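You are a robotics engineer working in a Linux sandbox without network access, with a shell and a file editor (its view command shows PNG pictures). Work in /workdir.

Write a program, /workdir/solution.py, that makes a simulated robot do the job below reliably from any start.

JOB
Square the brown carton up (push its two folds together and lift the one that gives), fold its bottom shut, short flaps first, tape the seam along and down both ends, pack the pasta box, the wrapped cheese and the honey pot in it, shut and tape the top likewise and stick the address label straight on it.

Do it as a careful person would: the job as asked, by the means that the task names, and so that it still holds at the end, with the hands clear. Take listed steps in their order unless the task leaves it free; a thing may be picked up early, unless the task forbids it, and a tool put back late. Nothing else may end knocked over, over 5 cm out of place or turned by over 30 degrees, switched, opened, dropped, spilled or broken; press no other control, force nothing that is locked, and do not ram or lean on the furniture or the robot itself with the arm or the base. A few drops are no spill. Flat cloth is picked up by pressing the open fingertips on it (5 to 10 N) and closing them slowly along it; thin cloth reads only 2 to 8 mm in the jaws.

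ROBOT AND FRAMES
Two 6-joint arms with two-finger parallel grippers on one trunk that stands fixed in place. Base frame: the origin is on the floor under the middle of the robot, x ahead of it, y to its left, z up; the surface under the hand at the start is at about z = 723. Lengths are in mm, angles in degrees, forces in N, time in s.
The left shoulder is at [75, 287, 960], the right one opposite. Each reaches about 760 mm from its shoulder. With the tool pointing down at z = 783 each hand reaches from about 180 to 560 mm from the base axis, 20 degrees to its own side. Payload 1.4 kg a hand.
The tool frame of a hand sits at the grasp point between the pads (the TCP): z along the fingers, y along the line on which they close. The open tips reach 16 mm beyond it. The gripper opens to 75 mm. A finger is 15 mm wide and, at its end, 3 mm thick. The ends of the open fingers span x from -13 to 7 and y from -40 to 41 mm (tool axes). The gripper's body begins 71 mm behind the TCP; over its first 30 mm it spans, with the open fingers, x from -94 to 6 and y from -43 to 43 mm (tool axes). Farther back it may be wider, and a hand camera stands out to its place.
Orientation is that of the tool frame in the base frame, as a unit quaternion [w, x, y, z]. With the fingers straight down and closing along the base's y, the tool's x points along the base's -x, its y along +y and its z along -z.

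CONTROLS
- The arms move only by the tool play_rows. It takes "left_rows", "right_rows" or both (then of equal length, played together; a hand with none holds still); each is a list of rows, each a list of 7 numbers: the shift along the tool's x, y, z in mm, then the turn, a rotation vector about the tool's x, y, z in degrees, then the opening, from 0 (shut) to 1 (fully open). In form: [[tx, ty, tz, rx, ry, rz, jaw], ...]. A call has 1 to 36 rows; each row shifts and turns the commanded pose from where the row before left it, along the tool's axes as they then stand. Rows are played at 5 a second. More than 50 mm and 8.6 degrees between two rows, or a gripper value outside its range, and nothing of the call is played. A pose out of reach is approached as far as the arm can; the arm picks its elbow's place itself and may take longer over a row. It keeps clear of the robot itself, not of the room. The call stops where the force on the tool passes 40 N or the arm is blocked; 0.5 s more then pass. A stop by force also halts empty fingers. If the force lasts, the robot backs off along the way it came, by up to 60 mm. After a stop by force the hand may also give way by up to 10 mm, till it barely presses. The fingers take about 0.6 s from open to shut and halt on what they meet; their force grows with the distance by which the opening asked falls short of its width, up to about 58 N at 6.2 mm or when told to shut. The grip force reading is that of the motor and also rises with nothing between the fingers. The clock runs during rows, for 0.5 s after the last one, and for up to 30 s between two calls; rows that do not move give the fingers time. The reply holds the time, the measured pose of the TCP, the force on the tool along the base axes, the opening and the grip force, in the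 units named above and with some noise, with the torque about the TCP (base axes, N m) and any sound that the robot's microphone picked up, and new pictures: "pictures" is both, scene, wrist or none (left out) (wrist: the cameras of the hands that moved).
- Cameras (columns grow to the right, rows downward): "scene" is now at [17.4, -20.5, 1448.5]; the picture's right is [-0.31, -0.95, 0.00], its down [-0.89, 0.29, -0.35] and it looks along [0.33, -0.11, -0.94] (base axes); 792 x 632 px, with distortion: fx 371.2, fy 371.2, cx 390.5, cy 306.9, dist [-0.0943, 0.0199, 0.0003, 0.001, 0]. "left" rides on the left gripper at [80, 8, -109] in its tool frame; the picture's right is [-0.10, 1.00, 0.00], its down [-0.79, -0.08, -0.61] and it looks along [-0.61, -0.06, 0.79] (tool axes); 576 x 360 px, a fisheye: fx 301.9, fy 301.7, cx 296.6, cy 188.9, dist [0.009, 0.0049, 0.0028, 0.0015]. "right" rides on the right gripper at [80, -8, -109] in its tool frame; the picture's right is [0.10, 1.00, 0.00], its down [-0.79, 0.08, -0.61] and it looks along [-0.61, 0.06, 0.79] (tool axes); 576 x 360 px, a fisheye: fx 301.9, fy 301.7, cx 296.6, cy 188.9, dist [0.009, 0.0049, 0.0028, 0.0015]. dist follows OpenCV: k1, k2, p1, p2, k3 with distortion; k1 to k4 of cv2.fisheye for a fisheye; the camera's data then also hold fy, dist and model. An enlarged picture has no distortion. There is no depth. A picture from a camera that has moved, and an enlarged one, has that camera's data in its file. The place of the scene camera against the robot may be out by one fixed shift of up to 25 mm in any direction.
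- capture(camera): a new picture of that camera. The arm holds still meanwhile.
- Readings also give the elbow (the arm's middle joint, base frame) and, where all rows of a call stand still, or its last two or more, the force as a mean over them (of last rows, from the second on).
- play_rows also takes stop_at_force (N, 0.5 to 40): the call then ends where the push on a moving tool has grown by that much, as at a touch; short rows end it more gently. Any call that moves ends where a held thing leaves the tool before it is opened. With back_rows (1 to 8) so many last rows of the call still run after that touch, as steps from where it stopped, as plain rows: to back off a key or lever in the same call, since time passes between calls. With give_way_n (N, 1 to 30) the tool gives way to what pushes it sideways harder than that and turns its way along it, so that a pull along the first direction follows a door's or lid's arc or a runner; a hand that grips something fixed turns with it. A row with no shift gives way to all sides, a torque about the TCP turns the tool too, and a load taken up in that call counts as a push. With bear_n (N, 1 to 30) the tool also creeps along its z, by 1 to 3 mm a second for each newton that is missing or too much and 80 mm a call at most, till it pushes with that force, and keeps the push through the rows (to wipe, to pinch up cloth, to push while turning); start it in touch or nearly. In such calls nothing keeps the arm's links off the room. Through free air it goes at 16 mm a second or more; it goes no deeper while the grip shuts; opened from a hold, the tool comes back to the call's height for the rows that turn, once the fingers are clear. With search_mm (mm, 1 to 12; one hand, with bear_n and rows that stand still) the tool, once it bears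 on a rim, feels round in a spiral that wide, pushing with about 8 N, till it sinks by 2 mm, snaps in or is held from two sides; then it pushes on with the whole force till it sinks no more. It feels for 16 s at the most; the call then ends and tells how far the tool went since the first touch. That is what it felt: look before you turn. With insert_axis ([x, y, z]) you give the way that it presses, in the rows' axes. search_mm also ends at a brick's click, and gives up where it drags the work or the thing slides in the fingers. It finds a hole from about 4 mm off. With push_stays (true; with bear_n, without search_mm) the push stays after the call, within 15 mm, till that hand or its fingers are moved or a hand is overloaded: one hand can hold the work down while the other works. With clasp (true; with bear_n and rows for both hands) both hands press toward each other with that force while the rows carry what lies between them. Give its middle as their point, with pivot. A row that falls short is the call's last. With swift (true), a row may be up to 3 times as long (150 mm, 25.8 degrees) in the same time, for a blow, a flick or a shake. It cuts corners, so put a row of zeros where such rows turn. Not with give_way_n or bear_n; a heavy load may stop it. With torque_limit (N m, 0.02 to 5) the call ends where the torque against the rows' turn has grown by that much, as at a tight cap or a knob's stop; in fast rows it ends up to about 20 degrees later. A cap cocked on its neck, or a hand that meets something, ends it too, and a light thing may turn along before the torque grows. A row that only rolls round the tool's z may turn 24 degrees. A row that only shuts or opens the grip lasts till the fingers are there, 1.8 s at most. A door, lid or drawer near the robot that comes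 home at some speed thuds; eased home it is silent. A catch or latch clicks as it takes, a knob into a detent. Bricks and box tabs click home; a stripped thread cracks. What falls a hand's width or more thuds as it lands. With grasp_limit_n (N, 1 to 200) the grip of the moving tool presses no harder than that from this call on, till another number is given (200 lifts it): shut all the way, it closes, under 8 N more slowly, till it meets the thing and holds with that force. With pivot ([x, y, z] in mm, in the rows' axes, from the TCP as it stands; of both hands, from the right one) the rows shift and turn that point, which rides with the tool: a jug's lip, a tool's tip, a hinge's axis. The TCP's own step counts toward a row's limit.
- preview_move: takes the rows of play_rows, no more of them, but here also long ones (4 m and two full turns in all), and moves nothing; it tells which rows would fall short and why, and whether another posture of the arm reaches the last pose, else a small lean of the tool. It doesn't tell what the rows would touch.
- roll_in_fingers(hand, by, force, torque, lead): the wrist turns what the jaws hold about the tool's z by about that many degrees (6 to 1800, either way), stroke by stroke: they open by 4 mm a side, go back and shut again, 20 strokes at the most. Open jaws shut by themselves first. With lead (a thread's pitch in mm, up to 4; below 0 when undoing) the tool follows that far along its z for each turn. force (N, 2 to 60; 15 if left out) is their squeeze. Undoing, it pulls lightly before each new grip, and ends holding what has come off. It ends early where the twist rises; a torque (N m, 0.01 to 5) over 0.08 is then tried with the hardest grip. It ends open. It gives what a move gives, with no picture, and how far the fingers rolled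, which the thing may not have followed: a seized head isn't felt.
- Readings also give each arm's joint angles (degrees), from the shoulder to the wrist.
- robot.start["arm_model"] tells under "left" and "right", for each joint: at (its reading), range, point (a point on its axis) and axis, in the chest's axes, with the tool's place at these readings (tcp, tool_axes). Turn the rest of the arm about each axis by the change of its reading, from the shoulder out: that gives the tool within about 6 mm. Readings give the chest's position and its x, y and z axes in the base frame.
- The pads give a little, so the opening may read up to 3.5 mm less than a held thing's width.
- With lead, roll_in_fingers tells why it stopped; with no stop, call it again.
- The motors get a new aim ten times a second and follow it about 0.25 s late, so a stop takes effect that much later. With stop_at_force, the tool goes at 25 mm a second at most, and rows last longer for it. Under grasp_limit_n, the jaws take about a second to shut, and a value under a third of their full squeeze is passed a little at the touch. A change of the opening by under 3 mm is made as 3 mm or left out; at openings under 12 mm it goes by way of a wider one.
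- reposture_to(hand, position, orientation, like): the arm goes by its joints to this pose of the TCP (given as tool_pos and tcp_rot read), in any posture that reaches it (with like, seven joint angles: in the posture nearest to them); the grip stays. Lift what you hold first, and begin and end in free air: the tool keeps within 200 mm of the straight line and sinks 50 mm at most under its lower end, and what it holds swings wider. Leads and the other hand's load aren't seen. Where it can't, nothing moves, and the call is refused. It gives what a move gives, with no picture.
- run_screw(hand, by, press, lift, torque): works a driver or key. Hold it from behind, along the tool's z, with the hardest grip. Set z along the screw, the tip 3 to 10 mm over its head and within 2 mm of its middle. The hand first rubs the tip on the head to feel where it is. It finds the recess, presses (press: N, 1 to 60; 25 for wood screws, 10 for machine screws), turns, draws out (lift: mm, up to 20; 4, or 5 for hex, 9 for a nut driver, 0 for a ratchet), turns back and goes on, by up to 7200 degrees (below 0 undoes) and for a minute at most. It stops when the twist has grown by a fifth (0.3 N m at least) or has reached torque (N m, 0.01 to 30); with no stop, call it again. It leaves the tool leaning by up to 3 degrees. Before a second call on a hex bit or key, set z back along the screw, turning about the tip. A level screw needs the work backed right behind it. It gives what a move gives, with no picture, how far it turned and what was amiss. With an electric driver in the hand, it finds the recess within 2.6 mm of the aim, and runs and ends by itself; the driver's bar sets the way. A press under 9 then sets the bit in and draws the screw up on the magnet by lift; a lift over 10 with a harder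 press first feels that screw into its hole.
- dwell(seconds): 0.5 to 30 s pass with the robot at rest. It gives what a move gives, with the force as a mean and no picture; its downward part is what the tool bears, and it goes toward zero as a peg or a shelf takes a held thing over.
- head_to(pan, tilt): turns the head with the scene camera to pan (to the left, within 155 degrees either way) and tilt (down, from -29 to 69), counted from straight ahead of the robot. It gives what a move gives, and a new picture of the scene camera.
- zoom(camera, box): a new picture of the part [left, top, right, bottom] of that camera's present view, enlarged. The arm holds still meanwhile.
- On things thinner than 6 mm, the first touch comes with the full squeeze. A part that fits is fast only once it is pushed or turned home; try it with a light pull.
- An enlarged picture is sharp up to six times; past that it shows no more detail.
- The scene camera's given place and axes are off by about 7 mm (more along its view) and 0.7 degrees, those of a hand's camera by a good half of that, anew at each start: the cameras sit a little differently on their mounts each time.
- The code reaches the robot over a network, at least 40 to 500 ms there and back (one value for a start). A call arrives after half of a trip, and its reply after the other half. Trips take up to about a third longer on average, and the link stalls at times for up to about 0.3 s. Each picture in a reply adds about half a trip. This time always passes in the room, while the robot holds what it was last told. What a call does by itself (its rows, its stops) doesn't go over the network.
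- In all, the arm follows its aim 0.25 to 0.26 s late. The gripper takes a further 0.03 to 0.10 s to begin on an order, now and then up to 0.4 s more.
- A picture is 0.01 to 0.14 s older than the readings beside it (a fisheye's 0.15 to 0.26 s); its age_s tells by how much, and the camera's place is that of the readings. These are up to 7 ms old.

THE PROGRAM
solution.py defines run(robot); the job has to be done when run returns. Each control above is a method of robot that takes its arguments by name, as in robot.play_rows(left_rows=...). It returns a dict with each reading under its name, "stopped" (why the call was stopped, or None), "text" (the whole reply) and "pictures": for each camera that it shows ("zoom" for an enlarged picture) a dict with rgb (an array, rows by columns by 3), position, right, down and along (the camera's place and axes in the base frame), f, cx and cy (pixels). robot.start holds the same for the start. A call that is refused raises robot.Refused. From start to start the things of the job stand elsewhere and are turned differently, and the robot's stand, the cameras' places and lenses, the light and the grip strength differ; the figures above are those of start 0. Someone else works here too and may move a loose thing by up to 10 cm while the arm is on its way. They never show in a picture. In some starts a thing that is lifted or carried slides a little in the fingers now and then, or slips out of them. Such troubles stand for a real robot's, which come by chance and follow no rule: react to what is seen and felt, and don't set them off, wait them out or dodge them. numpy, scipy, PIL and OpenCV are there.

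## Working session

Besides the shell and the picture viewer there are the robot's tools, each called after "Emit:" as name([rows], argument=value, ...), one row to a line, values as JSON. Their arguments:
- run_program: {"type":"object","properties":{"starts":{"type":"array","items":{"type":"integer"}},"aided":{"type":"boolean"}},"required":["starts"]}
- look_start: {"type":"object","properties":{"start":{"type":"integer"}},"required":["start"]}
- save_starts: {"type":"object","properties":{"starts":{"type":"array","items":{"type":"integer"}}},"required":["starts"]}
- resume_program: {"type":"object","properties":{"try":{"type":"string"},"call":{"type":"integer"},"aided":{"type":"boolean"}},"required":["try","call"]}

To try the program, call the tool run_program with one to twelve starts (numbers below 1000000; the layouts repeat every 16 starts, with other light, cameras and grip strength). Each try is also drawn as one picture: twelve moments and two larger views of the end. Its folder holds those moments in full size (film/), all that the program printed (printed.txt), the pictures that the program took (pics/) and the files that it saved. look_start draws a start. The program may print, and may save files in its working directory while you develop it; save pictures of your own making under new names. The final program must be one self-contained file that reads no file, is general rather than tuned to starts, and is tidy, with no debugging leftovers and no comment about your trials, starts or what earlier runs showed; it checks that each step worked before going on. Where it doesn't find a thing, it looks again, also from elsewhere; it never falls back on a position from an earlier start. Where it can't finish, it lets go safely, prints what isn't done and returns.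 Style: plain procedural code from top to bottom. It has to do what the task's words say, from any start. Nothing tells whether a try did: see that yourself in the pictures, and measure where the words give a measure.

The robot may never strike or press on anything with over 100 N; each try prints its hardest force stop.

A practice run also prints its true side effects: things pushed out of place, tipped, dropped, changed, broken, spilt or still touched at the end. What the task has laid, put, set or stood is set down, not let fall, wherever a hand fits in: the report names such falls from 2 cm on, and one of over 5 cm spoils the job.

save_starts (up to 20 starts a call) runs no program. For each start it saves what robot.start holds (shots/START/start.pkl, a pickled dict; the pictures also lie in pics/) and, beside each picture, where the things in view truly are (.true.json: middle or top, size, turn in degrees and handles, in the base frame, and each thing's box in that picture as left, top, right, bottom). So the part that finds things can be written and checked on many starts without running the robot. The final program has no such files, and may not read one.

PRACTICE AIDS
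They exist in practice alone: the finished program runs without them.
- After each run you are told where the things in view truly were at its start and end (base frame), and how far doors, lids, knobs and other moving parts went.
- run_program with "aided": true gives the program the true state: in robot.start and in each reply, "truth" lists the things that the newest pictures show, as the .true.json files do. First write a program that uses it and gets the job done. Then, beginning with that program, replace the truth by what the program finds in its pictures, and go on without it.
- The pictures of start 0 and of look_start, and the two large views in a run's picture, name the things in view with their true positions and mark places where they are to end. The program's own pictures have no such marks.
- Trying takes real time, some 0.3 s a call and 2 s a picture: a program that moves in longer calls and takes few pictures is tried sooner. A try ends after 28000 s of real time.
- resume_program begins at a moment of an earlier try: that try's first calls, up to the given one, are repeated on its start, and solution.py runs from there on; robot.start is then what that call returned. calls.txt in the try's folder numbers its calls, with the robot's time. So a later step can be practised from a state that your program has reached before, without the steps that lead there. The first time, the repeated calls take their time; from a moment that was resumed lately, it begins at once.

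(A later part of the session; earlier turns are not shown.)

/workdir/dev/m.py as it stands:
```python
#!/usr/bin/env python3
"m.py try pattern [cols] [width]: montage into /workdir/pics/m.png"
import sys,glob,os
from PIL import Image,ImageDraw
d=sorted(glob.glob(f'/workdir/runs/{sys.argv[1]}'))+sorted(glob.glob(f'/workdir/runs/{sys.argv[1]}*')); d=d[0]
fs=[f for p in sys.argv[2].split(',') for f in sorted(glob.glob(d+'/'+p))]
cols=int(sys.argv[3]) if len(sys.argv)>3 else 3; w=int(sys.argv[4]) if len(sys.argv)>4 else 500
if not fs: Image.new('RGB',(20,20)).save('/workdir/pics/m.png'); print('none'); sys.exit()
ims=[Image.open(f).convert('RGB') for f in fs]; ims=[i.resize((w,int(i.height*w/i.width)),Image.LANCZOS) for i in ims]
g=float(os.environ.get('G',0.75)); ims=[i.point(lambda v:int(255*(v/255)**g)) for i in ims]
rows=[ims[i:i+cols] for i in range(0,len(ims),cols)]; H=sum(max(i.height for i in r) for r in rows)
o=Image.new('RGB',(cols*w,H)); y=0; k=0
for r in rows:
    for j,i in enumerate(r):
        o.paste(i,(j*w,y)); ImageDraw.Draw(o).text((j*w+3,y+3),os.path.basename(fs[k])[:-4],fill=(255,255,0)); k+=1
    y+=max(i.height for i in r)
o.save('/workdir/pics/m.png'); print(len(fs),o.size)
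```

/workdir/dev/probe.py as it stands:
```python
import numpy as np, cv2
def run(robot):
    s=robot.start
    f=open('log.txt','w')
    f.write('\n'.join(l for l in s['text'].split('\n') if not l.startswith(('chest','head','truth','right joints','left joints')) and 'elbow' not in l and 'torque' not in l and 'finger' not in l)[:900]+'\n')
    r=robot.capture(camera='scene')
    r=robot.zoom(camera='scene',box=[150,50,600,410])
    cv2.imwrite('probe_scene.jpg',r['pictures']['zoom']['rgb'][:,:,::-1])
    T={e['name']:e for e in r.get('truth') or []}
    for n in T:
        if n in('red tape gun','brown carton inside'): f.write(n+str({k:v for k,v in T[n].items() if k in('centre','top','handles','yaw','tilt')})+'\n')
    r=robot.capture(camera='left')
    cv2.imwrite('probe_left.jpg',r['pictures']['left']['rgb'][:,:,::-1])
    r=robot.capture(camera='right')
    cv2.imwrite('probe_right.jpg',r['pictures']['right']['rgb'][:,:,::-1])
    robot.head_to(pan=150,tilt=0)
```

```bash
cd /workdir && ls runs/134_start205/pics/3[3-6]*.png | xargs -n1 basename | head -8 | tr '\n' ' '; python3 dev/m.py 134_start205 'pics/328_left.png,pics/335_zoom.png,pics/35[0-2]_zoom.png' 3 440; cp dev/probe.py solution.py; sed -i "s/and 'finger' not in l//; s/('red tape gun','brown carton inside')/('pasta box',)/" solution.py
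```

```text
335_zoom.png 351_zoom.png 352_zoom.png 353_zoom.png 354_zoom.png 355_scene.png 356_zoom.png 357_zoom.png 4 (1320, 702)xargs: basename: terminated by signal 13
```

View /workdir/pics/m.png

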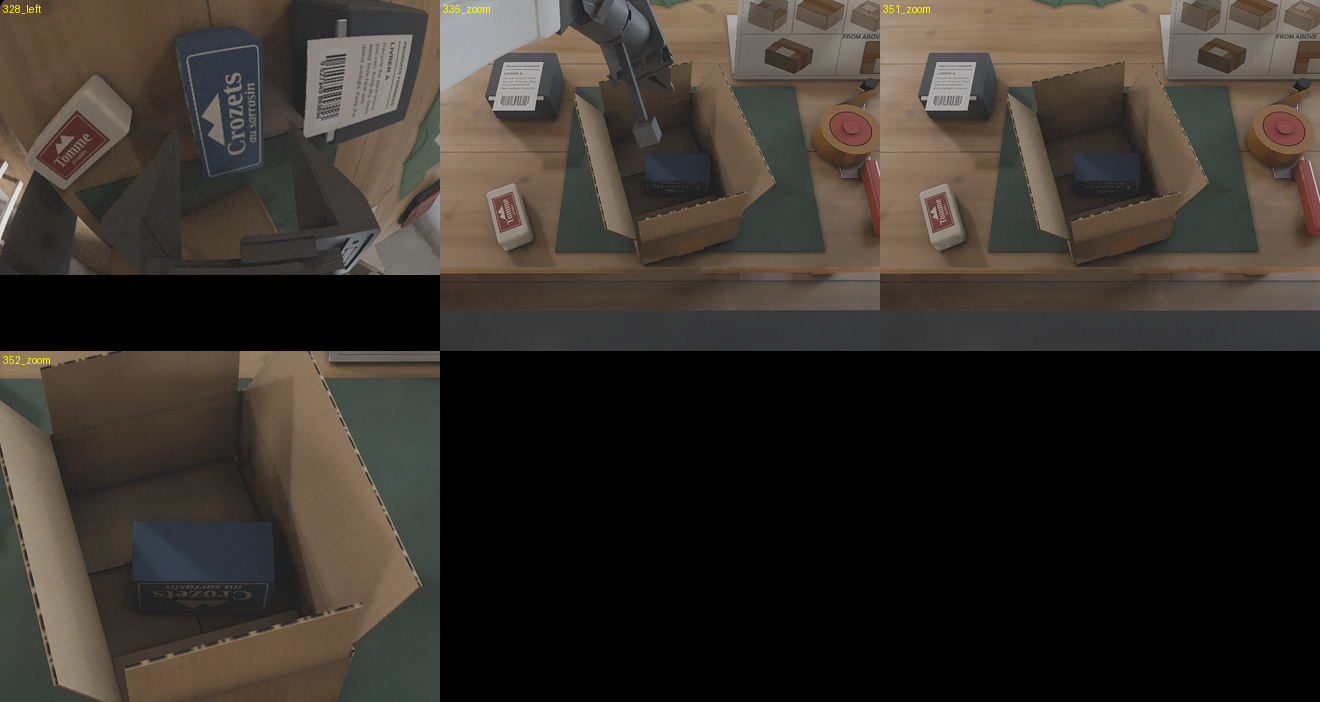

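Emit:
resume_program(try="134_start205", call=287, aided=true)

```text
start 205: the program ran to its end; ended at 861 s after 5 calls; force stops 0; side effects: parcel pasta was dropped, not set down; pasta box was let fall 21 cm into its place; picture: runs/135_start205/film.png
truly, at the start (base frame, mm): brown carton middle [455.0, 65.0, 725.0], turned -90.0 degrees; pasta box middle [471.0, 286.0, 750.0], turned 88.0 degrees; brown carton inside top [410.0, 65.0, 806.0], turned -90.0 degrees; wrapped cheese middle [341.0, 289.0, 740.0], turned 23.0 degrees; honey pot middle [375.0, -431.0, 751.0], turned 39.0 degrees; address label middle [580.0, 300.0, 795.0], turned -90.0 degrees; brown carton back bottom flap middle [364.0, -95.0, 734.0], turned to 0.0 degrees (shut 90.0, open 0.0); brown carton back wall middle [455.0, -95.0, 734.0], turned to 178.0 degrees (shut 90.0, open 0.0); brown carton front bottom flap middle [364.0, 65.0, 725.0], turned to 0.0 degrees (shut 90.0, open 0.0); brown carton left bottom flap middle [368.0, 105.0, 731.0], turned to 0.0 degrees (shut 90.0, open 0.0); brown carton back top flap middle [546.0, -95.0, 734.0], turned to 0.0 degrees (shut 90.0, open 0.0); brown carton left wall middle [455.0, 105.0, 731.0], turned to 2.0 degrees (shut 90.0, open 0.0); red tape gun middle [458.0, -320.0, 749.0], turned 0.0 degrees; brown carton front top flap middle [546.0, 65.0, 725.0], turned to 0.0 degrees (shut 90.0, open 0.0); brown carton left top flap middle [542.0, 105.0, 731.0], turned to 0.0 degrees (shut 90.0, open 0.0)
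truly, at the end (base frame, mm): brown carton middle [379.0, 100.0, 775.0], turned 17.0 degrees; pasta box middle [411.0, 5.0, 759.0], turned 89.0 degrees; brown carton inside top [402.0, 21.0, 731.0], turned 17.0 degrees; wrapped cheese middle [341.0, 289.0, 740.0], turned 23.0 degrees; honey pot middle [375.0, -431.0, 751.0], turned 39.0 degrees; address label middle [580.0, 300.0, 795.0], turned -90.0 degrees; brown carton right top flap middle [519.0, 56.0, 863.0], turned to -1.2 degrees (shut 90.0, open 0.0); brown carton front top flap middle [374.0, 117.0, 862.0], turned to -27.3 degrees (shut 90.0, open 0.0); brown carton back top flap middle [430.0, -76.0, 862.0], turned to -27.4 degrees (shut 90.0, open 0.0); brown carton left top flap middle [286.0, -14.0, 863.0], turned to 1.1 degrees (shut 90.0, open 0.0); brown carton right wall middle [519.0, 55.0, 775.0], turned to 90.5 degrees (shut 90.0, open 0.0); brown carton back wall middle [424.0, -58.0, 775.0], turned to 89.5 degrees (shut 90.0, open 0.0); brown carton right bottom flap middle [479.0, 44.0, 729.0], turned to 90.1 degrees (shut 90.0, open 0.0); brown carton front bottom flap middle [391.0, 61.0, 725.0], turned to 90.4 degrees (shut 90.0, open 0.0); brown carton left wall middle [285.0, -14.0, 775.0], turned to 90.5 degrees (shut 90.0, open 0.0); brown carton back bottom flap middle [413.0, -19.0, 725.0], turned to 90.3 degrees (shut 90.0, open 0.0)
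truly, parts that move: brown carton back bottom flap turns from 90 (shut) to 0 (open) degrees: 0 at the start, -3.4 to 90.8 on the way, 90.3 at the end; brown carton back wall turns from 90 (shut) to 0 (open) degrees: 178 at the start, 45.9 to 178 on the way, 89.5 at the end; brown carton front bottom flap turns from 90 (shut) to 0 (open) degrees: 0 at the start, 0 to 91 on the way, 90.4 at the end; brown carton left bottom flap turns from 90 (shut) to 0 (open) degrees: 0 at the start, -0.9 to 161.3 on the way, 95 at the end; brown carton back top flap turns from 90 (shut) to 0 (open) degrees: 0 at the start, -50.9 to 7.2 on the way, -27.4 at the end; brown carton left wall turns from 90 (shut) to 0 (open) degrees: 2 at the start, 2 to 134.1 on the way, 90.5 at the end; brown carton front top flap turns from 90 (shut) to 0 (open) degrees: 0 at the start, -50.4 to 2.1 on the way, -27.3 at the end; brown carton left top flap turns from 90 (shut) to 0 (open) degrees: 0 at the start, 0 to 1.3 on the way, 1.1 at the end
```

```bash
cd /workdir && cut -c1-300 runs/135_start205/log.txt | grep -v right_
```

```text
clock: 856.0
left_tool_pos: [444.6, 81.6, 988.5]
left_tcp_rot: [0.181, -0.035, 0.964, -0.194]
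left_ft_force: [-5.4, 2.0, -2.8]
left_finger_gap: 36.1
left_finger_force: 0.0
left_joint angles: [22.6, 19.4, 0.0, 83.9, 47.8, 78.9, 29.7]
stopped in row 33 (left hand): the held thing left the tool; the commanded pose is now the measured one
pasta box{'centre': [411.0, 5.0, 759.0], 'yaw': 89.0, 'tilt': 177}
```

```bash
cd /workdir; ls; wc -l src/*.py; cat src/j_tape.py
```

```text
dev
pics
runs
shots
solution.py
solution_117.py
solution_118.py
solution_123.py
solution_133.py
src
src_101
src_102
src_109
src_111
src_113
src_117
src_118
src_123
src_133
start0
summ.py
   187 src/a_geometry.py
   347 src/b_motion.py
   323 src/c_seeing.py
   146 src/d_calibrate.py
   154 src/e_carton.py
   151 src/f_look.py
   234 src/g_square.py
   158 src/h_turn.py
    99 src/i_flaps.py
   312 src/j_tape.py
    70 src/k_flip.py
   276 src/l_pack.py
    39 src/m_top.py
   115 src/n_label.py
    74 src/y_run.py
  2685 total
# ---------------------------------------------------------------- taping

GUN_BALLS = np.array([(x, 0, 29, 19) for x in (-48, -16, 16, 48)] + [(80, -5, 29, 25), (200, -18, 29, 32), (226, -26, 29, 28)]
                     + [(*ROLL + 30 * vec(cos(a), sin(a), 0), 31) for a in range(0, 360, 60)], float)
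NEAR_END, WALL_REACH, PLATE_SLANT = -(LENGTH + BOARD) / 2, (LENGTH + BOARD) / 2 + ROLLER_RADIUS, 8
HUB = np.array([(ROLL[0], y, 57) for y in (4, 8, 12, 16)])


def hold_gun(place, axes):
    """Notes the pose that the tape gun has in the right hand."""
    ARM["right"]["load"] = {"name": "tape gun", "weight": 4.5, "middle": place + axes @ vec(95, 12, 29),
                            "balls": carried(GUN_BALLS, place, axes), "pose": (place, axes)}


def hub_tilt(least, most):
    """The gun's tilt about the line of the jaws, from where the hand's camera sees the roll's hub between the fingers.

    The hub is a band that is redder than the roll on either side of it, and lighter than the roll's flank.
    """
    picture, (place, axes), (origin, own) = hand_picture("right"), pose_of("right"), WORLD["grasp"]["pose"]
    tilts = np.arange(least - 5, most + 7.5, 0.25)
    points = np.array([place + (origin + HUB @ own.T) @ (axes @ turn(Y * tilt)).T for tilt in tilts])
    red, light = (np.convolve(mean_seen(pixel_values(picture, (picture["light"] @ colour)[None], 0, points), 0), np.hanning(13) / 6, "same")
                  for colour in (vec(1, -2, 1), np.ones(3) / 3))
    band = (red - np.maximum(np.roll(red, 13), np.roll(red, -13)) + 0.3 * np.minimum(light - np.roll(light, -22), 0.6))[20:-30]
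    #D save('inhand', picture, points[20 + band.argmax()]); print('  inhand', tilts[20 + band.argmax()] + 0.01, '%.2f' % band.max(), read_gap('right'), true_grasp())
    return tilts[20 + band.argmax()] if band.max() > 0.1 else None


def check_gun():
    """Allows for how the gun has slid in the fingers: it turns nose down at first, and then sinks toward their tips.

    Once the handle has partly left the pads, the jaws close a little more.
    """
    if read_gap("right") < 12:
        raise Slip("the tape gun has slipped out of the fingers")
    grasp = WORLD["grasp"]
    narrower = read_gap("right") < grasp["gap"] - 0.25
    tilt = hub_tilt(grasp["tilt"] - 4, grasp["tilt"] + (36 if narrower else 12))
    slide = 0 if tilt is None else tilt - grasp["tilt"]
    origin, own = (turn(Y * min(slide, 10)) @ part for part in grasp["pose"])
    hold_gun(origin - own[:, 2] * 89 * sin(max(slide - 10, 0)), own)
    if slide > 10 or narrower and (tilt is None or abs(slide) > 3):
        raise Trouble("the tape gun has slid too far in the fingers")


def handle_way(gun):
    """The grasp at the front of the handle; close to the robot the hand stands more upright."""
    return choose([way(gun["place"] + gun["axes"] @ vec(along, 0, 26), pointing("right", pitch, yaw=gun["yaw"]), 55, TCP)
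                   for along, pitch in ((40, 30), (42, 26), (44, 22), (45, 18))], lambda grasp: ease("right", [grasp]), 0.5)[0]


def take_gun():
    for _ in range(4):
        gun = find_thing("tape gun")
        travel("right", shifted(handle_way(gun), 65 * Z), rest=1.2)
        gun = confirmed("right", "tape gun")
        if not gun:
            continue
        grasp = handle_way(gun)
        move({"right": [shifted(grasp, 40 * Z), grasp]}, mm=12, rest=0.6)
        settle("right", within=1.5)
        move({"right": [aim("right", jaw=0)]}, grasp_limit_n=200, rest=0.8)
        if abs(read_gap("right") - 22) < 5:
            place, axes = pose_of("right")
            hold_gun(axes.T @ (gun["place"] - place), axes.T @ gun["axes"])
            found = WORLD["things"].pop("tape gun")
            if norm(found["place"] - WORLD["homes"].setdefault("tape gun", found)["place"]) > 28 and "tape gun" not in WORLD["fallen"]:
                WORLD["homes"]["tape gun"] = found
            WORLD["grasp"] = {"pose": ARM["right"]["load"]["pose"], "gap": read_gap("right")}
            WORLD["grasp"]["tilt"] = hub_tilt(-2, 7) or 2
            move({"right": [aim("right", 10 * Z), above(aim("right"), 130)]}, mm=10, rest=1.2)
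            return check_gun()
        move({"right": [aim("right", jaw=60)]}, rest=0.6)
        move({"right": [aim("right", 90 * Z)]})
    raise Trouble("the tape gun is not caught")


def on_top(carton, along, aside=0, up=0):
    return carton["middle"] + carton["axes"] @ vec(along, aside, HEIGHT / 2 + BOARD / 2 + up)


def roller_way(carton, along, up, lean, ahead=0, down=0):
    """The gun with its roller in the plane of the seam, leaning from upright, and pressing ahead and down."""
    seam, across, _ = carton["axes"].T
    gun = np.column_stack([seam * sin(lean) - Z * cos(lean), seam * cos(lean) + Z * sin(lean), -across])
    origin, own = ARM["right"]["load"]["pose"]
    return way(on_top(carton, along, WORLD["steer"], up), gun @ own.T, 0, origin + own @ ROLLER, seam * ahead - Z * down)


def least_lean(carton, along, up, ahead=0, down=0):
    """How nearly upright the arm can hold the gun there."""
    return choose(range(18, 49, 2), lambda lean: ease("right", [roller_way(carton, along, up, lean, ahead, down)]), 1)[0]


def roller_at(carton):
    """Where the roller is: along the seam, beside it and above the top."""
    return (where("right", aim("right")["at"]) - on_top(carton, 0)) @ carton["axes"]


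def roll_to(carton, along, lean, **others):
    """Rolls the gun along the top, and steers against what it has strayed from the seam."""
    move({"right": [roller_way(carton, along, ROLLER_RADIUS, lean, 0, 8)], **others}, mm=5, deg=3)
    WORLD["steer"] = np.clip(WORLD["steer"] - 0.6 * roller_at(carton)[1], -20, 20)
    #D roller('roll', along, lean)


def heard(sound):
    return sum(sound in one for one in LINK["heard"])


def hold_flaps(carton):
    """Presses both long flaps down with the open left fingers, near the carton's near end."""
    def ways(along, pitch):
        return [way(on_top(carton, along, 0, up), pointing("left", pitch, roll, 0, yaw_of(carton)), jaw, vec(7, 0, 16), -newtons * Z)
                for up, roll, jaw, newtons in ((75, 16, JAW_SPAN, 0), (22, 3, JAW_SPAN, 6), (6, 0, 44, 8), (0, 0, 44, 18))]

    path = ways(*choose([(along, pitch) for along in (-95, -80, -65) for pitch in (30, 22, 38)], lambda c: ease("left", ways(*c)), 4)[0])
    travel("left", path[0])
    settle("left", within=2)
    move({"left": path[1:]}, mm=7, rest=0.4)
    #D tell('hold', off('left'), force('left'), read_gap('left'))


def start_tape(carton):
    """Presses the tape's end low on the far wall, with the gun as upright as the arm reaches, and rolls up to the edge."""
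    def upright(out, up, newtons=0):
        return roller_way(carton, WALL_REACH + out, up, least_lean(carton, WALL_REACH + out, up, -newtons), -newtons)

    WORLD["steer"], hold = 0, aim("left")
    travel("right", roller_way(carton, 70, 75, 40), rest=0)
    move({"right": [upright(14, 30)]}, mm=14, deg=4, rest=0.6)
    for newtons, WORLD["steer"] in ((11, 0), (14, 0), (13, 8), (13, -8)):
        check_gun()
        before = heard("rip")
        deepest = min(42, ROLLER_RADIUS / np.tan(np.radians(least_lean(carton, WALL_REACH, -30, -newtons) - PLATE_SLANT)))
        move({"right": [upright(14, 0), upright(12, -deepest)]}, mm=8, deg=3, rest=0.6)
        settle("right", within=2)
        braced = {**hold, "push": hold["push"] + 0.7 * newtons * carton["axes"][:, 0]}
        for up, part in zip(np.linspace(-deepest, -4, 5), (1, 1, 1, 0.85, 0.7)):
            move({"left": [braced], "right": [upright(0, up, part * newtons)]}, mm=4, deg=3, rest=0.2)
            #D roller('wall', newtons, up, least_lean(carton, WALL_REACH, up, -newtons))
            if roller_at(carton)[2] > -8:
                break
        if heard("rip") > before:
            return
        move({"left": [hold] * 2, "right": [upright(10, -4), upright(14, 30)]}, mm=6)
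    raise Trouble("the tape does not take on the carton's end")


def climb_edge(carton):
    """Rolls up over the far edge and bears down beyond it; a roller that is still behind the edge goes over it higher."""
    lean, hold = least_lean(carton, WALL_REACH, 12), aim("left")
    for along, up in ((108, 14), (105, 20), (102, 26), (100, 32)):
        move({"left": [hold] * 2, "right": [roller_way(carton, WALL_REACH - 4, up - 4, lean, -5), roller_way(carton, along, up, lean)]},
             mm=4, deg=3, rest=0.4)
        #D roller('edge', up)
        if roller_at(carton)[0] < 113:
            move({"left": [{**hold, "push": hold["push"] * Z}], "right": [roller_way(carton, 100, ROLLER_RADIUS, lean, 0, 8)]}, mm=4)
            roll_to(carton, 78, least_lean(carton, 78, ROLLER_RADIUS, 0, 8))
            if roller_at(carton)[0] < 110:
                return
    raise Trouble("the roller does not get over the carton's edge")


def push_under_roller(carton):
    """The left fingertips push the carton ahead under the roller, to where the gun can get down its near end.

    If that end catches on the mat's edge, they lift it a little.
    """
    seam, across, _ = carton["axes"].T
    depth = min(75, on_top(carton, 0)[2] - MAT_Z - 55)
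    start = way(on_top(carton, -LENGTH / 2 - BOARD / 2, 0, -depth), pointing("left", 30, 0, -90, yaw_of(carton)), 0)
    travel("left", shifted(start, -16 * seam))
    roll_to(carton, 30, least_lean(carton, 30, ROLLER_RADIUS, 0, 8))
    settle("left", within=2)
    move({"left": [start, shifted(start, 20 * seam, push=7 * seam)]}, mm=5, rest=0.4)
    #D print('  first push', off('left'), force('left'), seam @ lag('left'))
    if seam @ lag("left") < -12:
        move({"left": [aim("left", 18 * Z)]}, mm=4, rest=0.4)
    ahead = choose([moved(carton, carton["middle"] + seam * (x - carton["middle"][0]) / seam[0], np.eye(3)) for x in (515, 525)],
                   lambda there: ease("right", [roller_way(there, -WALL_REACH, -56, 57, 12)]), 0)[0]
    pushing = aim("left", ahead["middle"] - carton["middle"] - 20 * seam, push=8 * seam + Z)
    roll_to(ahead, 0, least_lean(ahead, 0, ROLLER_RADIUS, 0, 8), left=[pushing])
    WORLD["carton"] = moved(carton, ahead["middle"] + seam * (seam @ lag("left")), np.eye(3))
    #D print('  pushed', off('left'), force('left'))
    move({"left": [aim("left", -20 * seam, push=0 * Z), aim("left", 60 * Z + 130 * across - 40 * seam, push=0 * Z)]}, mm=15)
    park("left")
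    return track_carton(WORLD["carton"])


def hold_top(carton):
    """Holds the carton down with the left fingers, behind the roller and in line with its push."""
    def pressing(along, pitch, spin):
        return way(on_top(carton, along, 6), pointing("left", pitch, 35, spin, yaw_of(carton)), 0, TIP, -12 * Z)

    room = room_for("left", 0)
    choice = choose([(along, pitch, spin) for along in (10, 25, 40) for pitch in (25, 15, 35) for spin in (-45, -70)],
                    lambda c: room(joints_at("left", shifted(pressing(*c), 35 * Z))), 25)[0]
    hold = pressing(*choice)
    travel("left", shifted(hold, 40 * Z, push=0 * Z))
    settle("left", within=2)
    move({"left": [shifted(hold, 3 * Z, push=0 * Z), hold]}, mm=6)
    #D print('  hold top', choice, off('left'), force('left'))


def roll_on(carton, along, goal, step):
    """Rolls on, step by step, till the roller has truly come to the goal; gives where it was sent for that."""
    while roller_at(carton)[0] > goal and along > goal - 30:
        along -= step
        roll_to(carton, along, 55)
    return along


def end_tape(carton, along):
    """Rolls off the near edge and down the wall, and tilts the gun till it cuts."""
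    for along in np.arange(roll_on(carton, along, -105, 6) - 7, -165, -5):
        move({"right": [roller_way(carton, along, ROLLER_RADIUS, 55, 0, 4)]}, mm=3, rest=0.2)
        #D roller('corner', along)
        if roller_at(carton)[2] < -6:
            break
    move({"right": [roller_way(carton, -WALL_REACH - 4, -18, 57)]}, mm=4)
    cuts, hold = heard("snap"), aim("left")
    braced = {**hold, "push": hold["push"] - 9 * carton["axes"][:, 0]}
    for up in (-20, -32, -44, -56):
        move({"left": [braced], "right": [roller_way(carton, -WALL_REACH, up, 57, 12)]}, mm=4, rest=0.2)
        #D roller('wall', up)
    for lean in (44, 38, 32, 26):
        move({"right": [roller_way(carton, -WALL_REACH, -58, lean, 10)]}, mm=4, deg=2, rest=0.4)
        #D roller('cut', lean)
        if heard("snap") > cuts:
            break
    move({"left": [hold] * 2, "right": [roller_way(carton, -WALL_REACH - 16, up, 42) for up in (-50, 0)]}, mm=10, deg=4)
    move({"right": [roller_way(carton, -WALL_REACH - 10, 45, 40)]}, mm=15)
    move({"left": [aim("left", 45 * Z, push=0 * Z)]}, mm=12)


def finish_strip(carton, start):
    """Rolls on from a place on the seam to low on the near end."""
    for along in np.arange(-60, start - 10, 35)[::-1]:
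        roll_to(carton, along, np.interp(along, (-60, -25), (52, 44)))
    along, WORLD["laid"] = roll_on(carton, -60, -85, 14), -70
    hold_top(carton)
    check_gun()
    end_tape(track_carton(carton), along)
    WORLD["laid"] = -LENGTH / 2


def lay_strip():
    """Lays one strip from low on the far end over the seam to low on the near end."""
    WORLD["laid"] = np.inf
    hold_flaps(look_at_carton(flaps=(2, 2, 8, 8)))
    carton = track_carton({**WORLD["carton"], "upper": SHUT})
    start_tape(carton)
    climb_edge(carton)
    roll_to(carton, 55, least_lean(carton, 55, ROLLER_RADIUS, 0, 8))
    WORLD["laid"] = 45
    move({"left": [aim("left", 16 * Z, push=0 * Z), aim("left", 22 * Z - 45 * carton["axes"][:, 0], push=0 * Z)]}, mm=12)
    finish_strip(push_under_roller(carton), 0)


def patch_strip(start):
    """Lays a second strip from a place on the seam on."""
    carton, WORLD["steer"] = look_at_carton(flaps=0), 0
    too_near = carton["middle"][0] < 490
    start = max(start, 70) if too_near else start
    travel("right", roller_way(carton, start, 60, 46))
    check_gun()
    move({"right": [roller_way(carton, start, ROLLER_RADIUS + 10, 46)]}, mm=10, rest=0.4)
    settle("right", within=2)
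    move({"right": [roller_way(carton, start, ROLLER_RADIUS, 46, 0, 13)]}, mm=4, rest=0.6)
    if too_near:
        roll_to(carton, 45, 36)
        carton, start = push_under_roller(carton), 0
    finish_strip(carton, start)


def first_bare_spot(carton):
    """How far along the seam the tape is first missing, on the top or down the near end; nothing if it is whole.

    The tape is redder than the card or, where it mirrors the mat, lighter.
    """
    picture = scene_picture(on_top(carton, 0, 0, -20), 190)

    def contrast(along, up):
        rows = [[np.array([on_top(carton, along, s * aside, up) for aside in row]) for row in ((7, 12, 17), (35, 45, 55))] for s in (-1, 1)]
        return max(min(colour_contrast(picture, vec(*colour), *row) for row in rows) for colour in ((1, 0, -1), (1, 0, 0)))

    spots = [(along, 0) for along in range(110, -111, -10)] + [(NEAR_END, -depth) for depth in range(10, 36, 5)]
    #D save('tape', picture); print('  tape', *['%.0f' % (100 * contrast(*spot)) for spot in spots[:23:2] + [(-124, -depth) for depth in range(10, 100, 8)]])
    return next((along for along, up in spots if contrast(along, up) < 0.04), None)


def tape_seam():
    """Tapes the folded flaps down, and mends the strip till it is whole."""
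    mended = None
    for _ in range(4):
        bare = first_bare_spot(WORLD["carton"]) if is_shut(WORLD["carton"]) else LENGTH
        if bare == mended == NEAR_END:
            return print("The tape was laid down the near end twice, but cannot be seen there.")
        if bare is None and "tape gun" not in WORLD["fallen"]:
            return
        take_gun()
        if bare is not None and bare > 70:
            lay_strip()
        elif bare is not None:
            patch_strip(max(bare + 40, -40))
        park("left")
        put_back("right")
        look_at_top()
        mended = bare
    raise Trouble("the tape has not taken all along")
```

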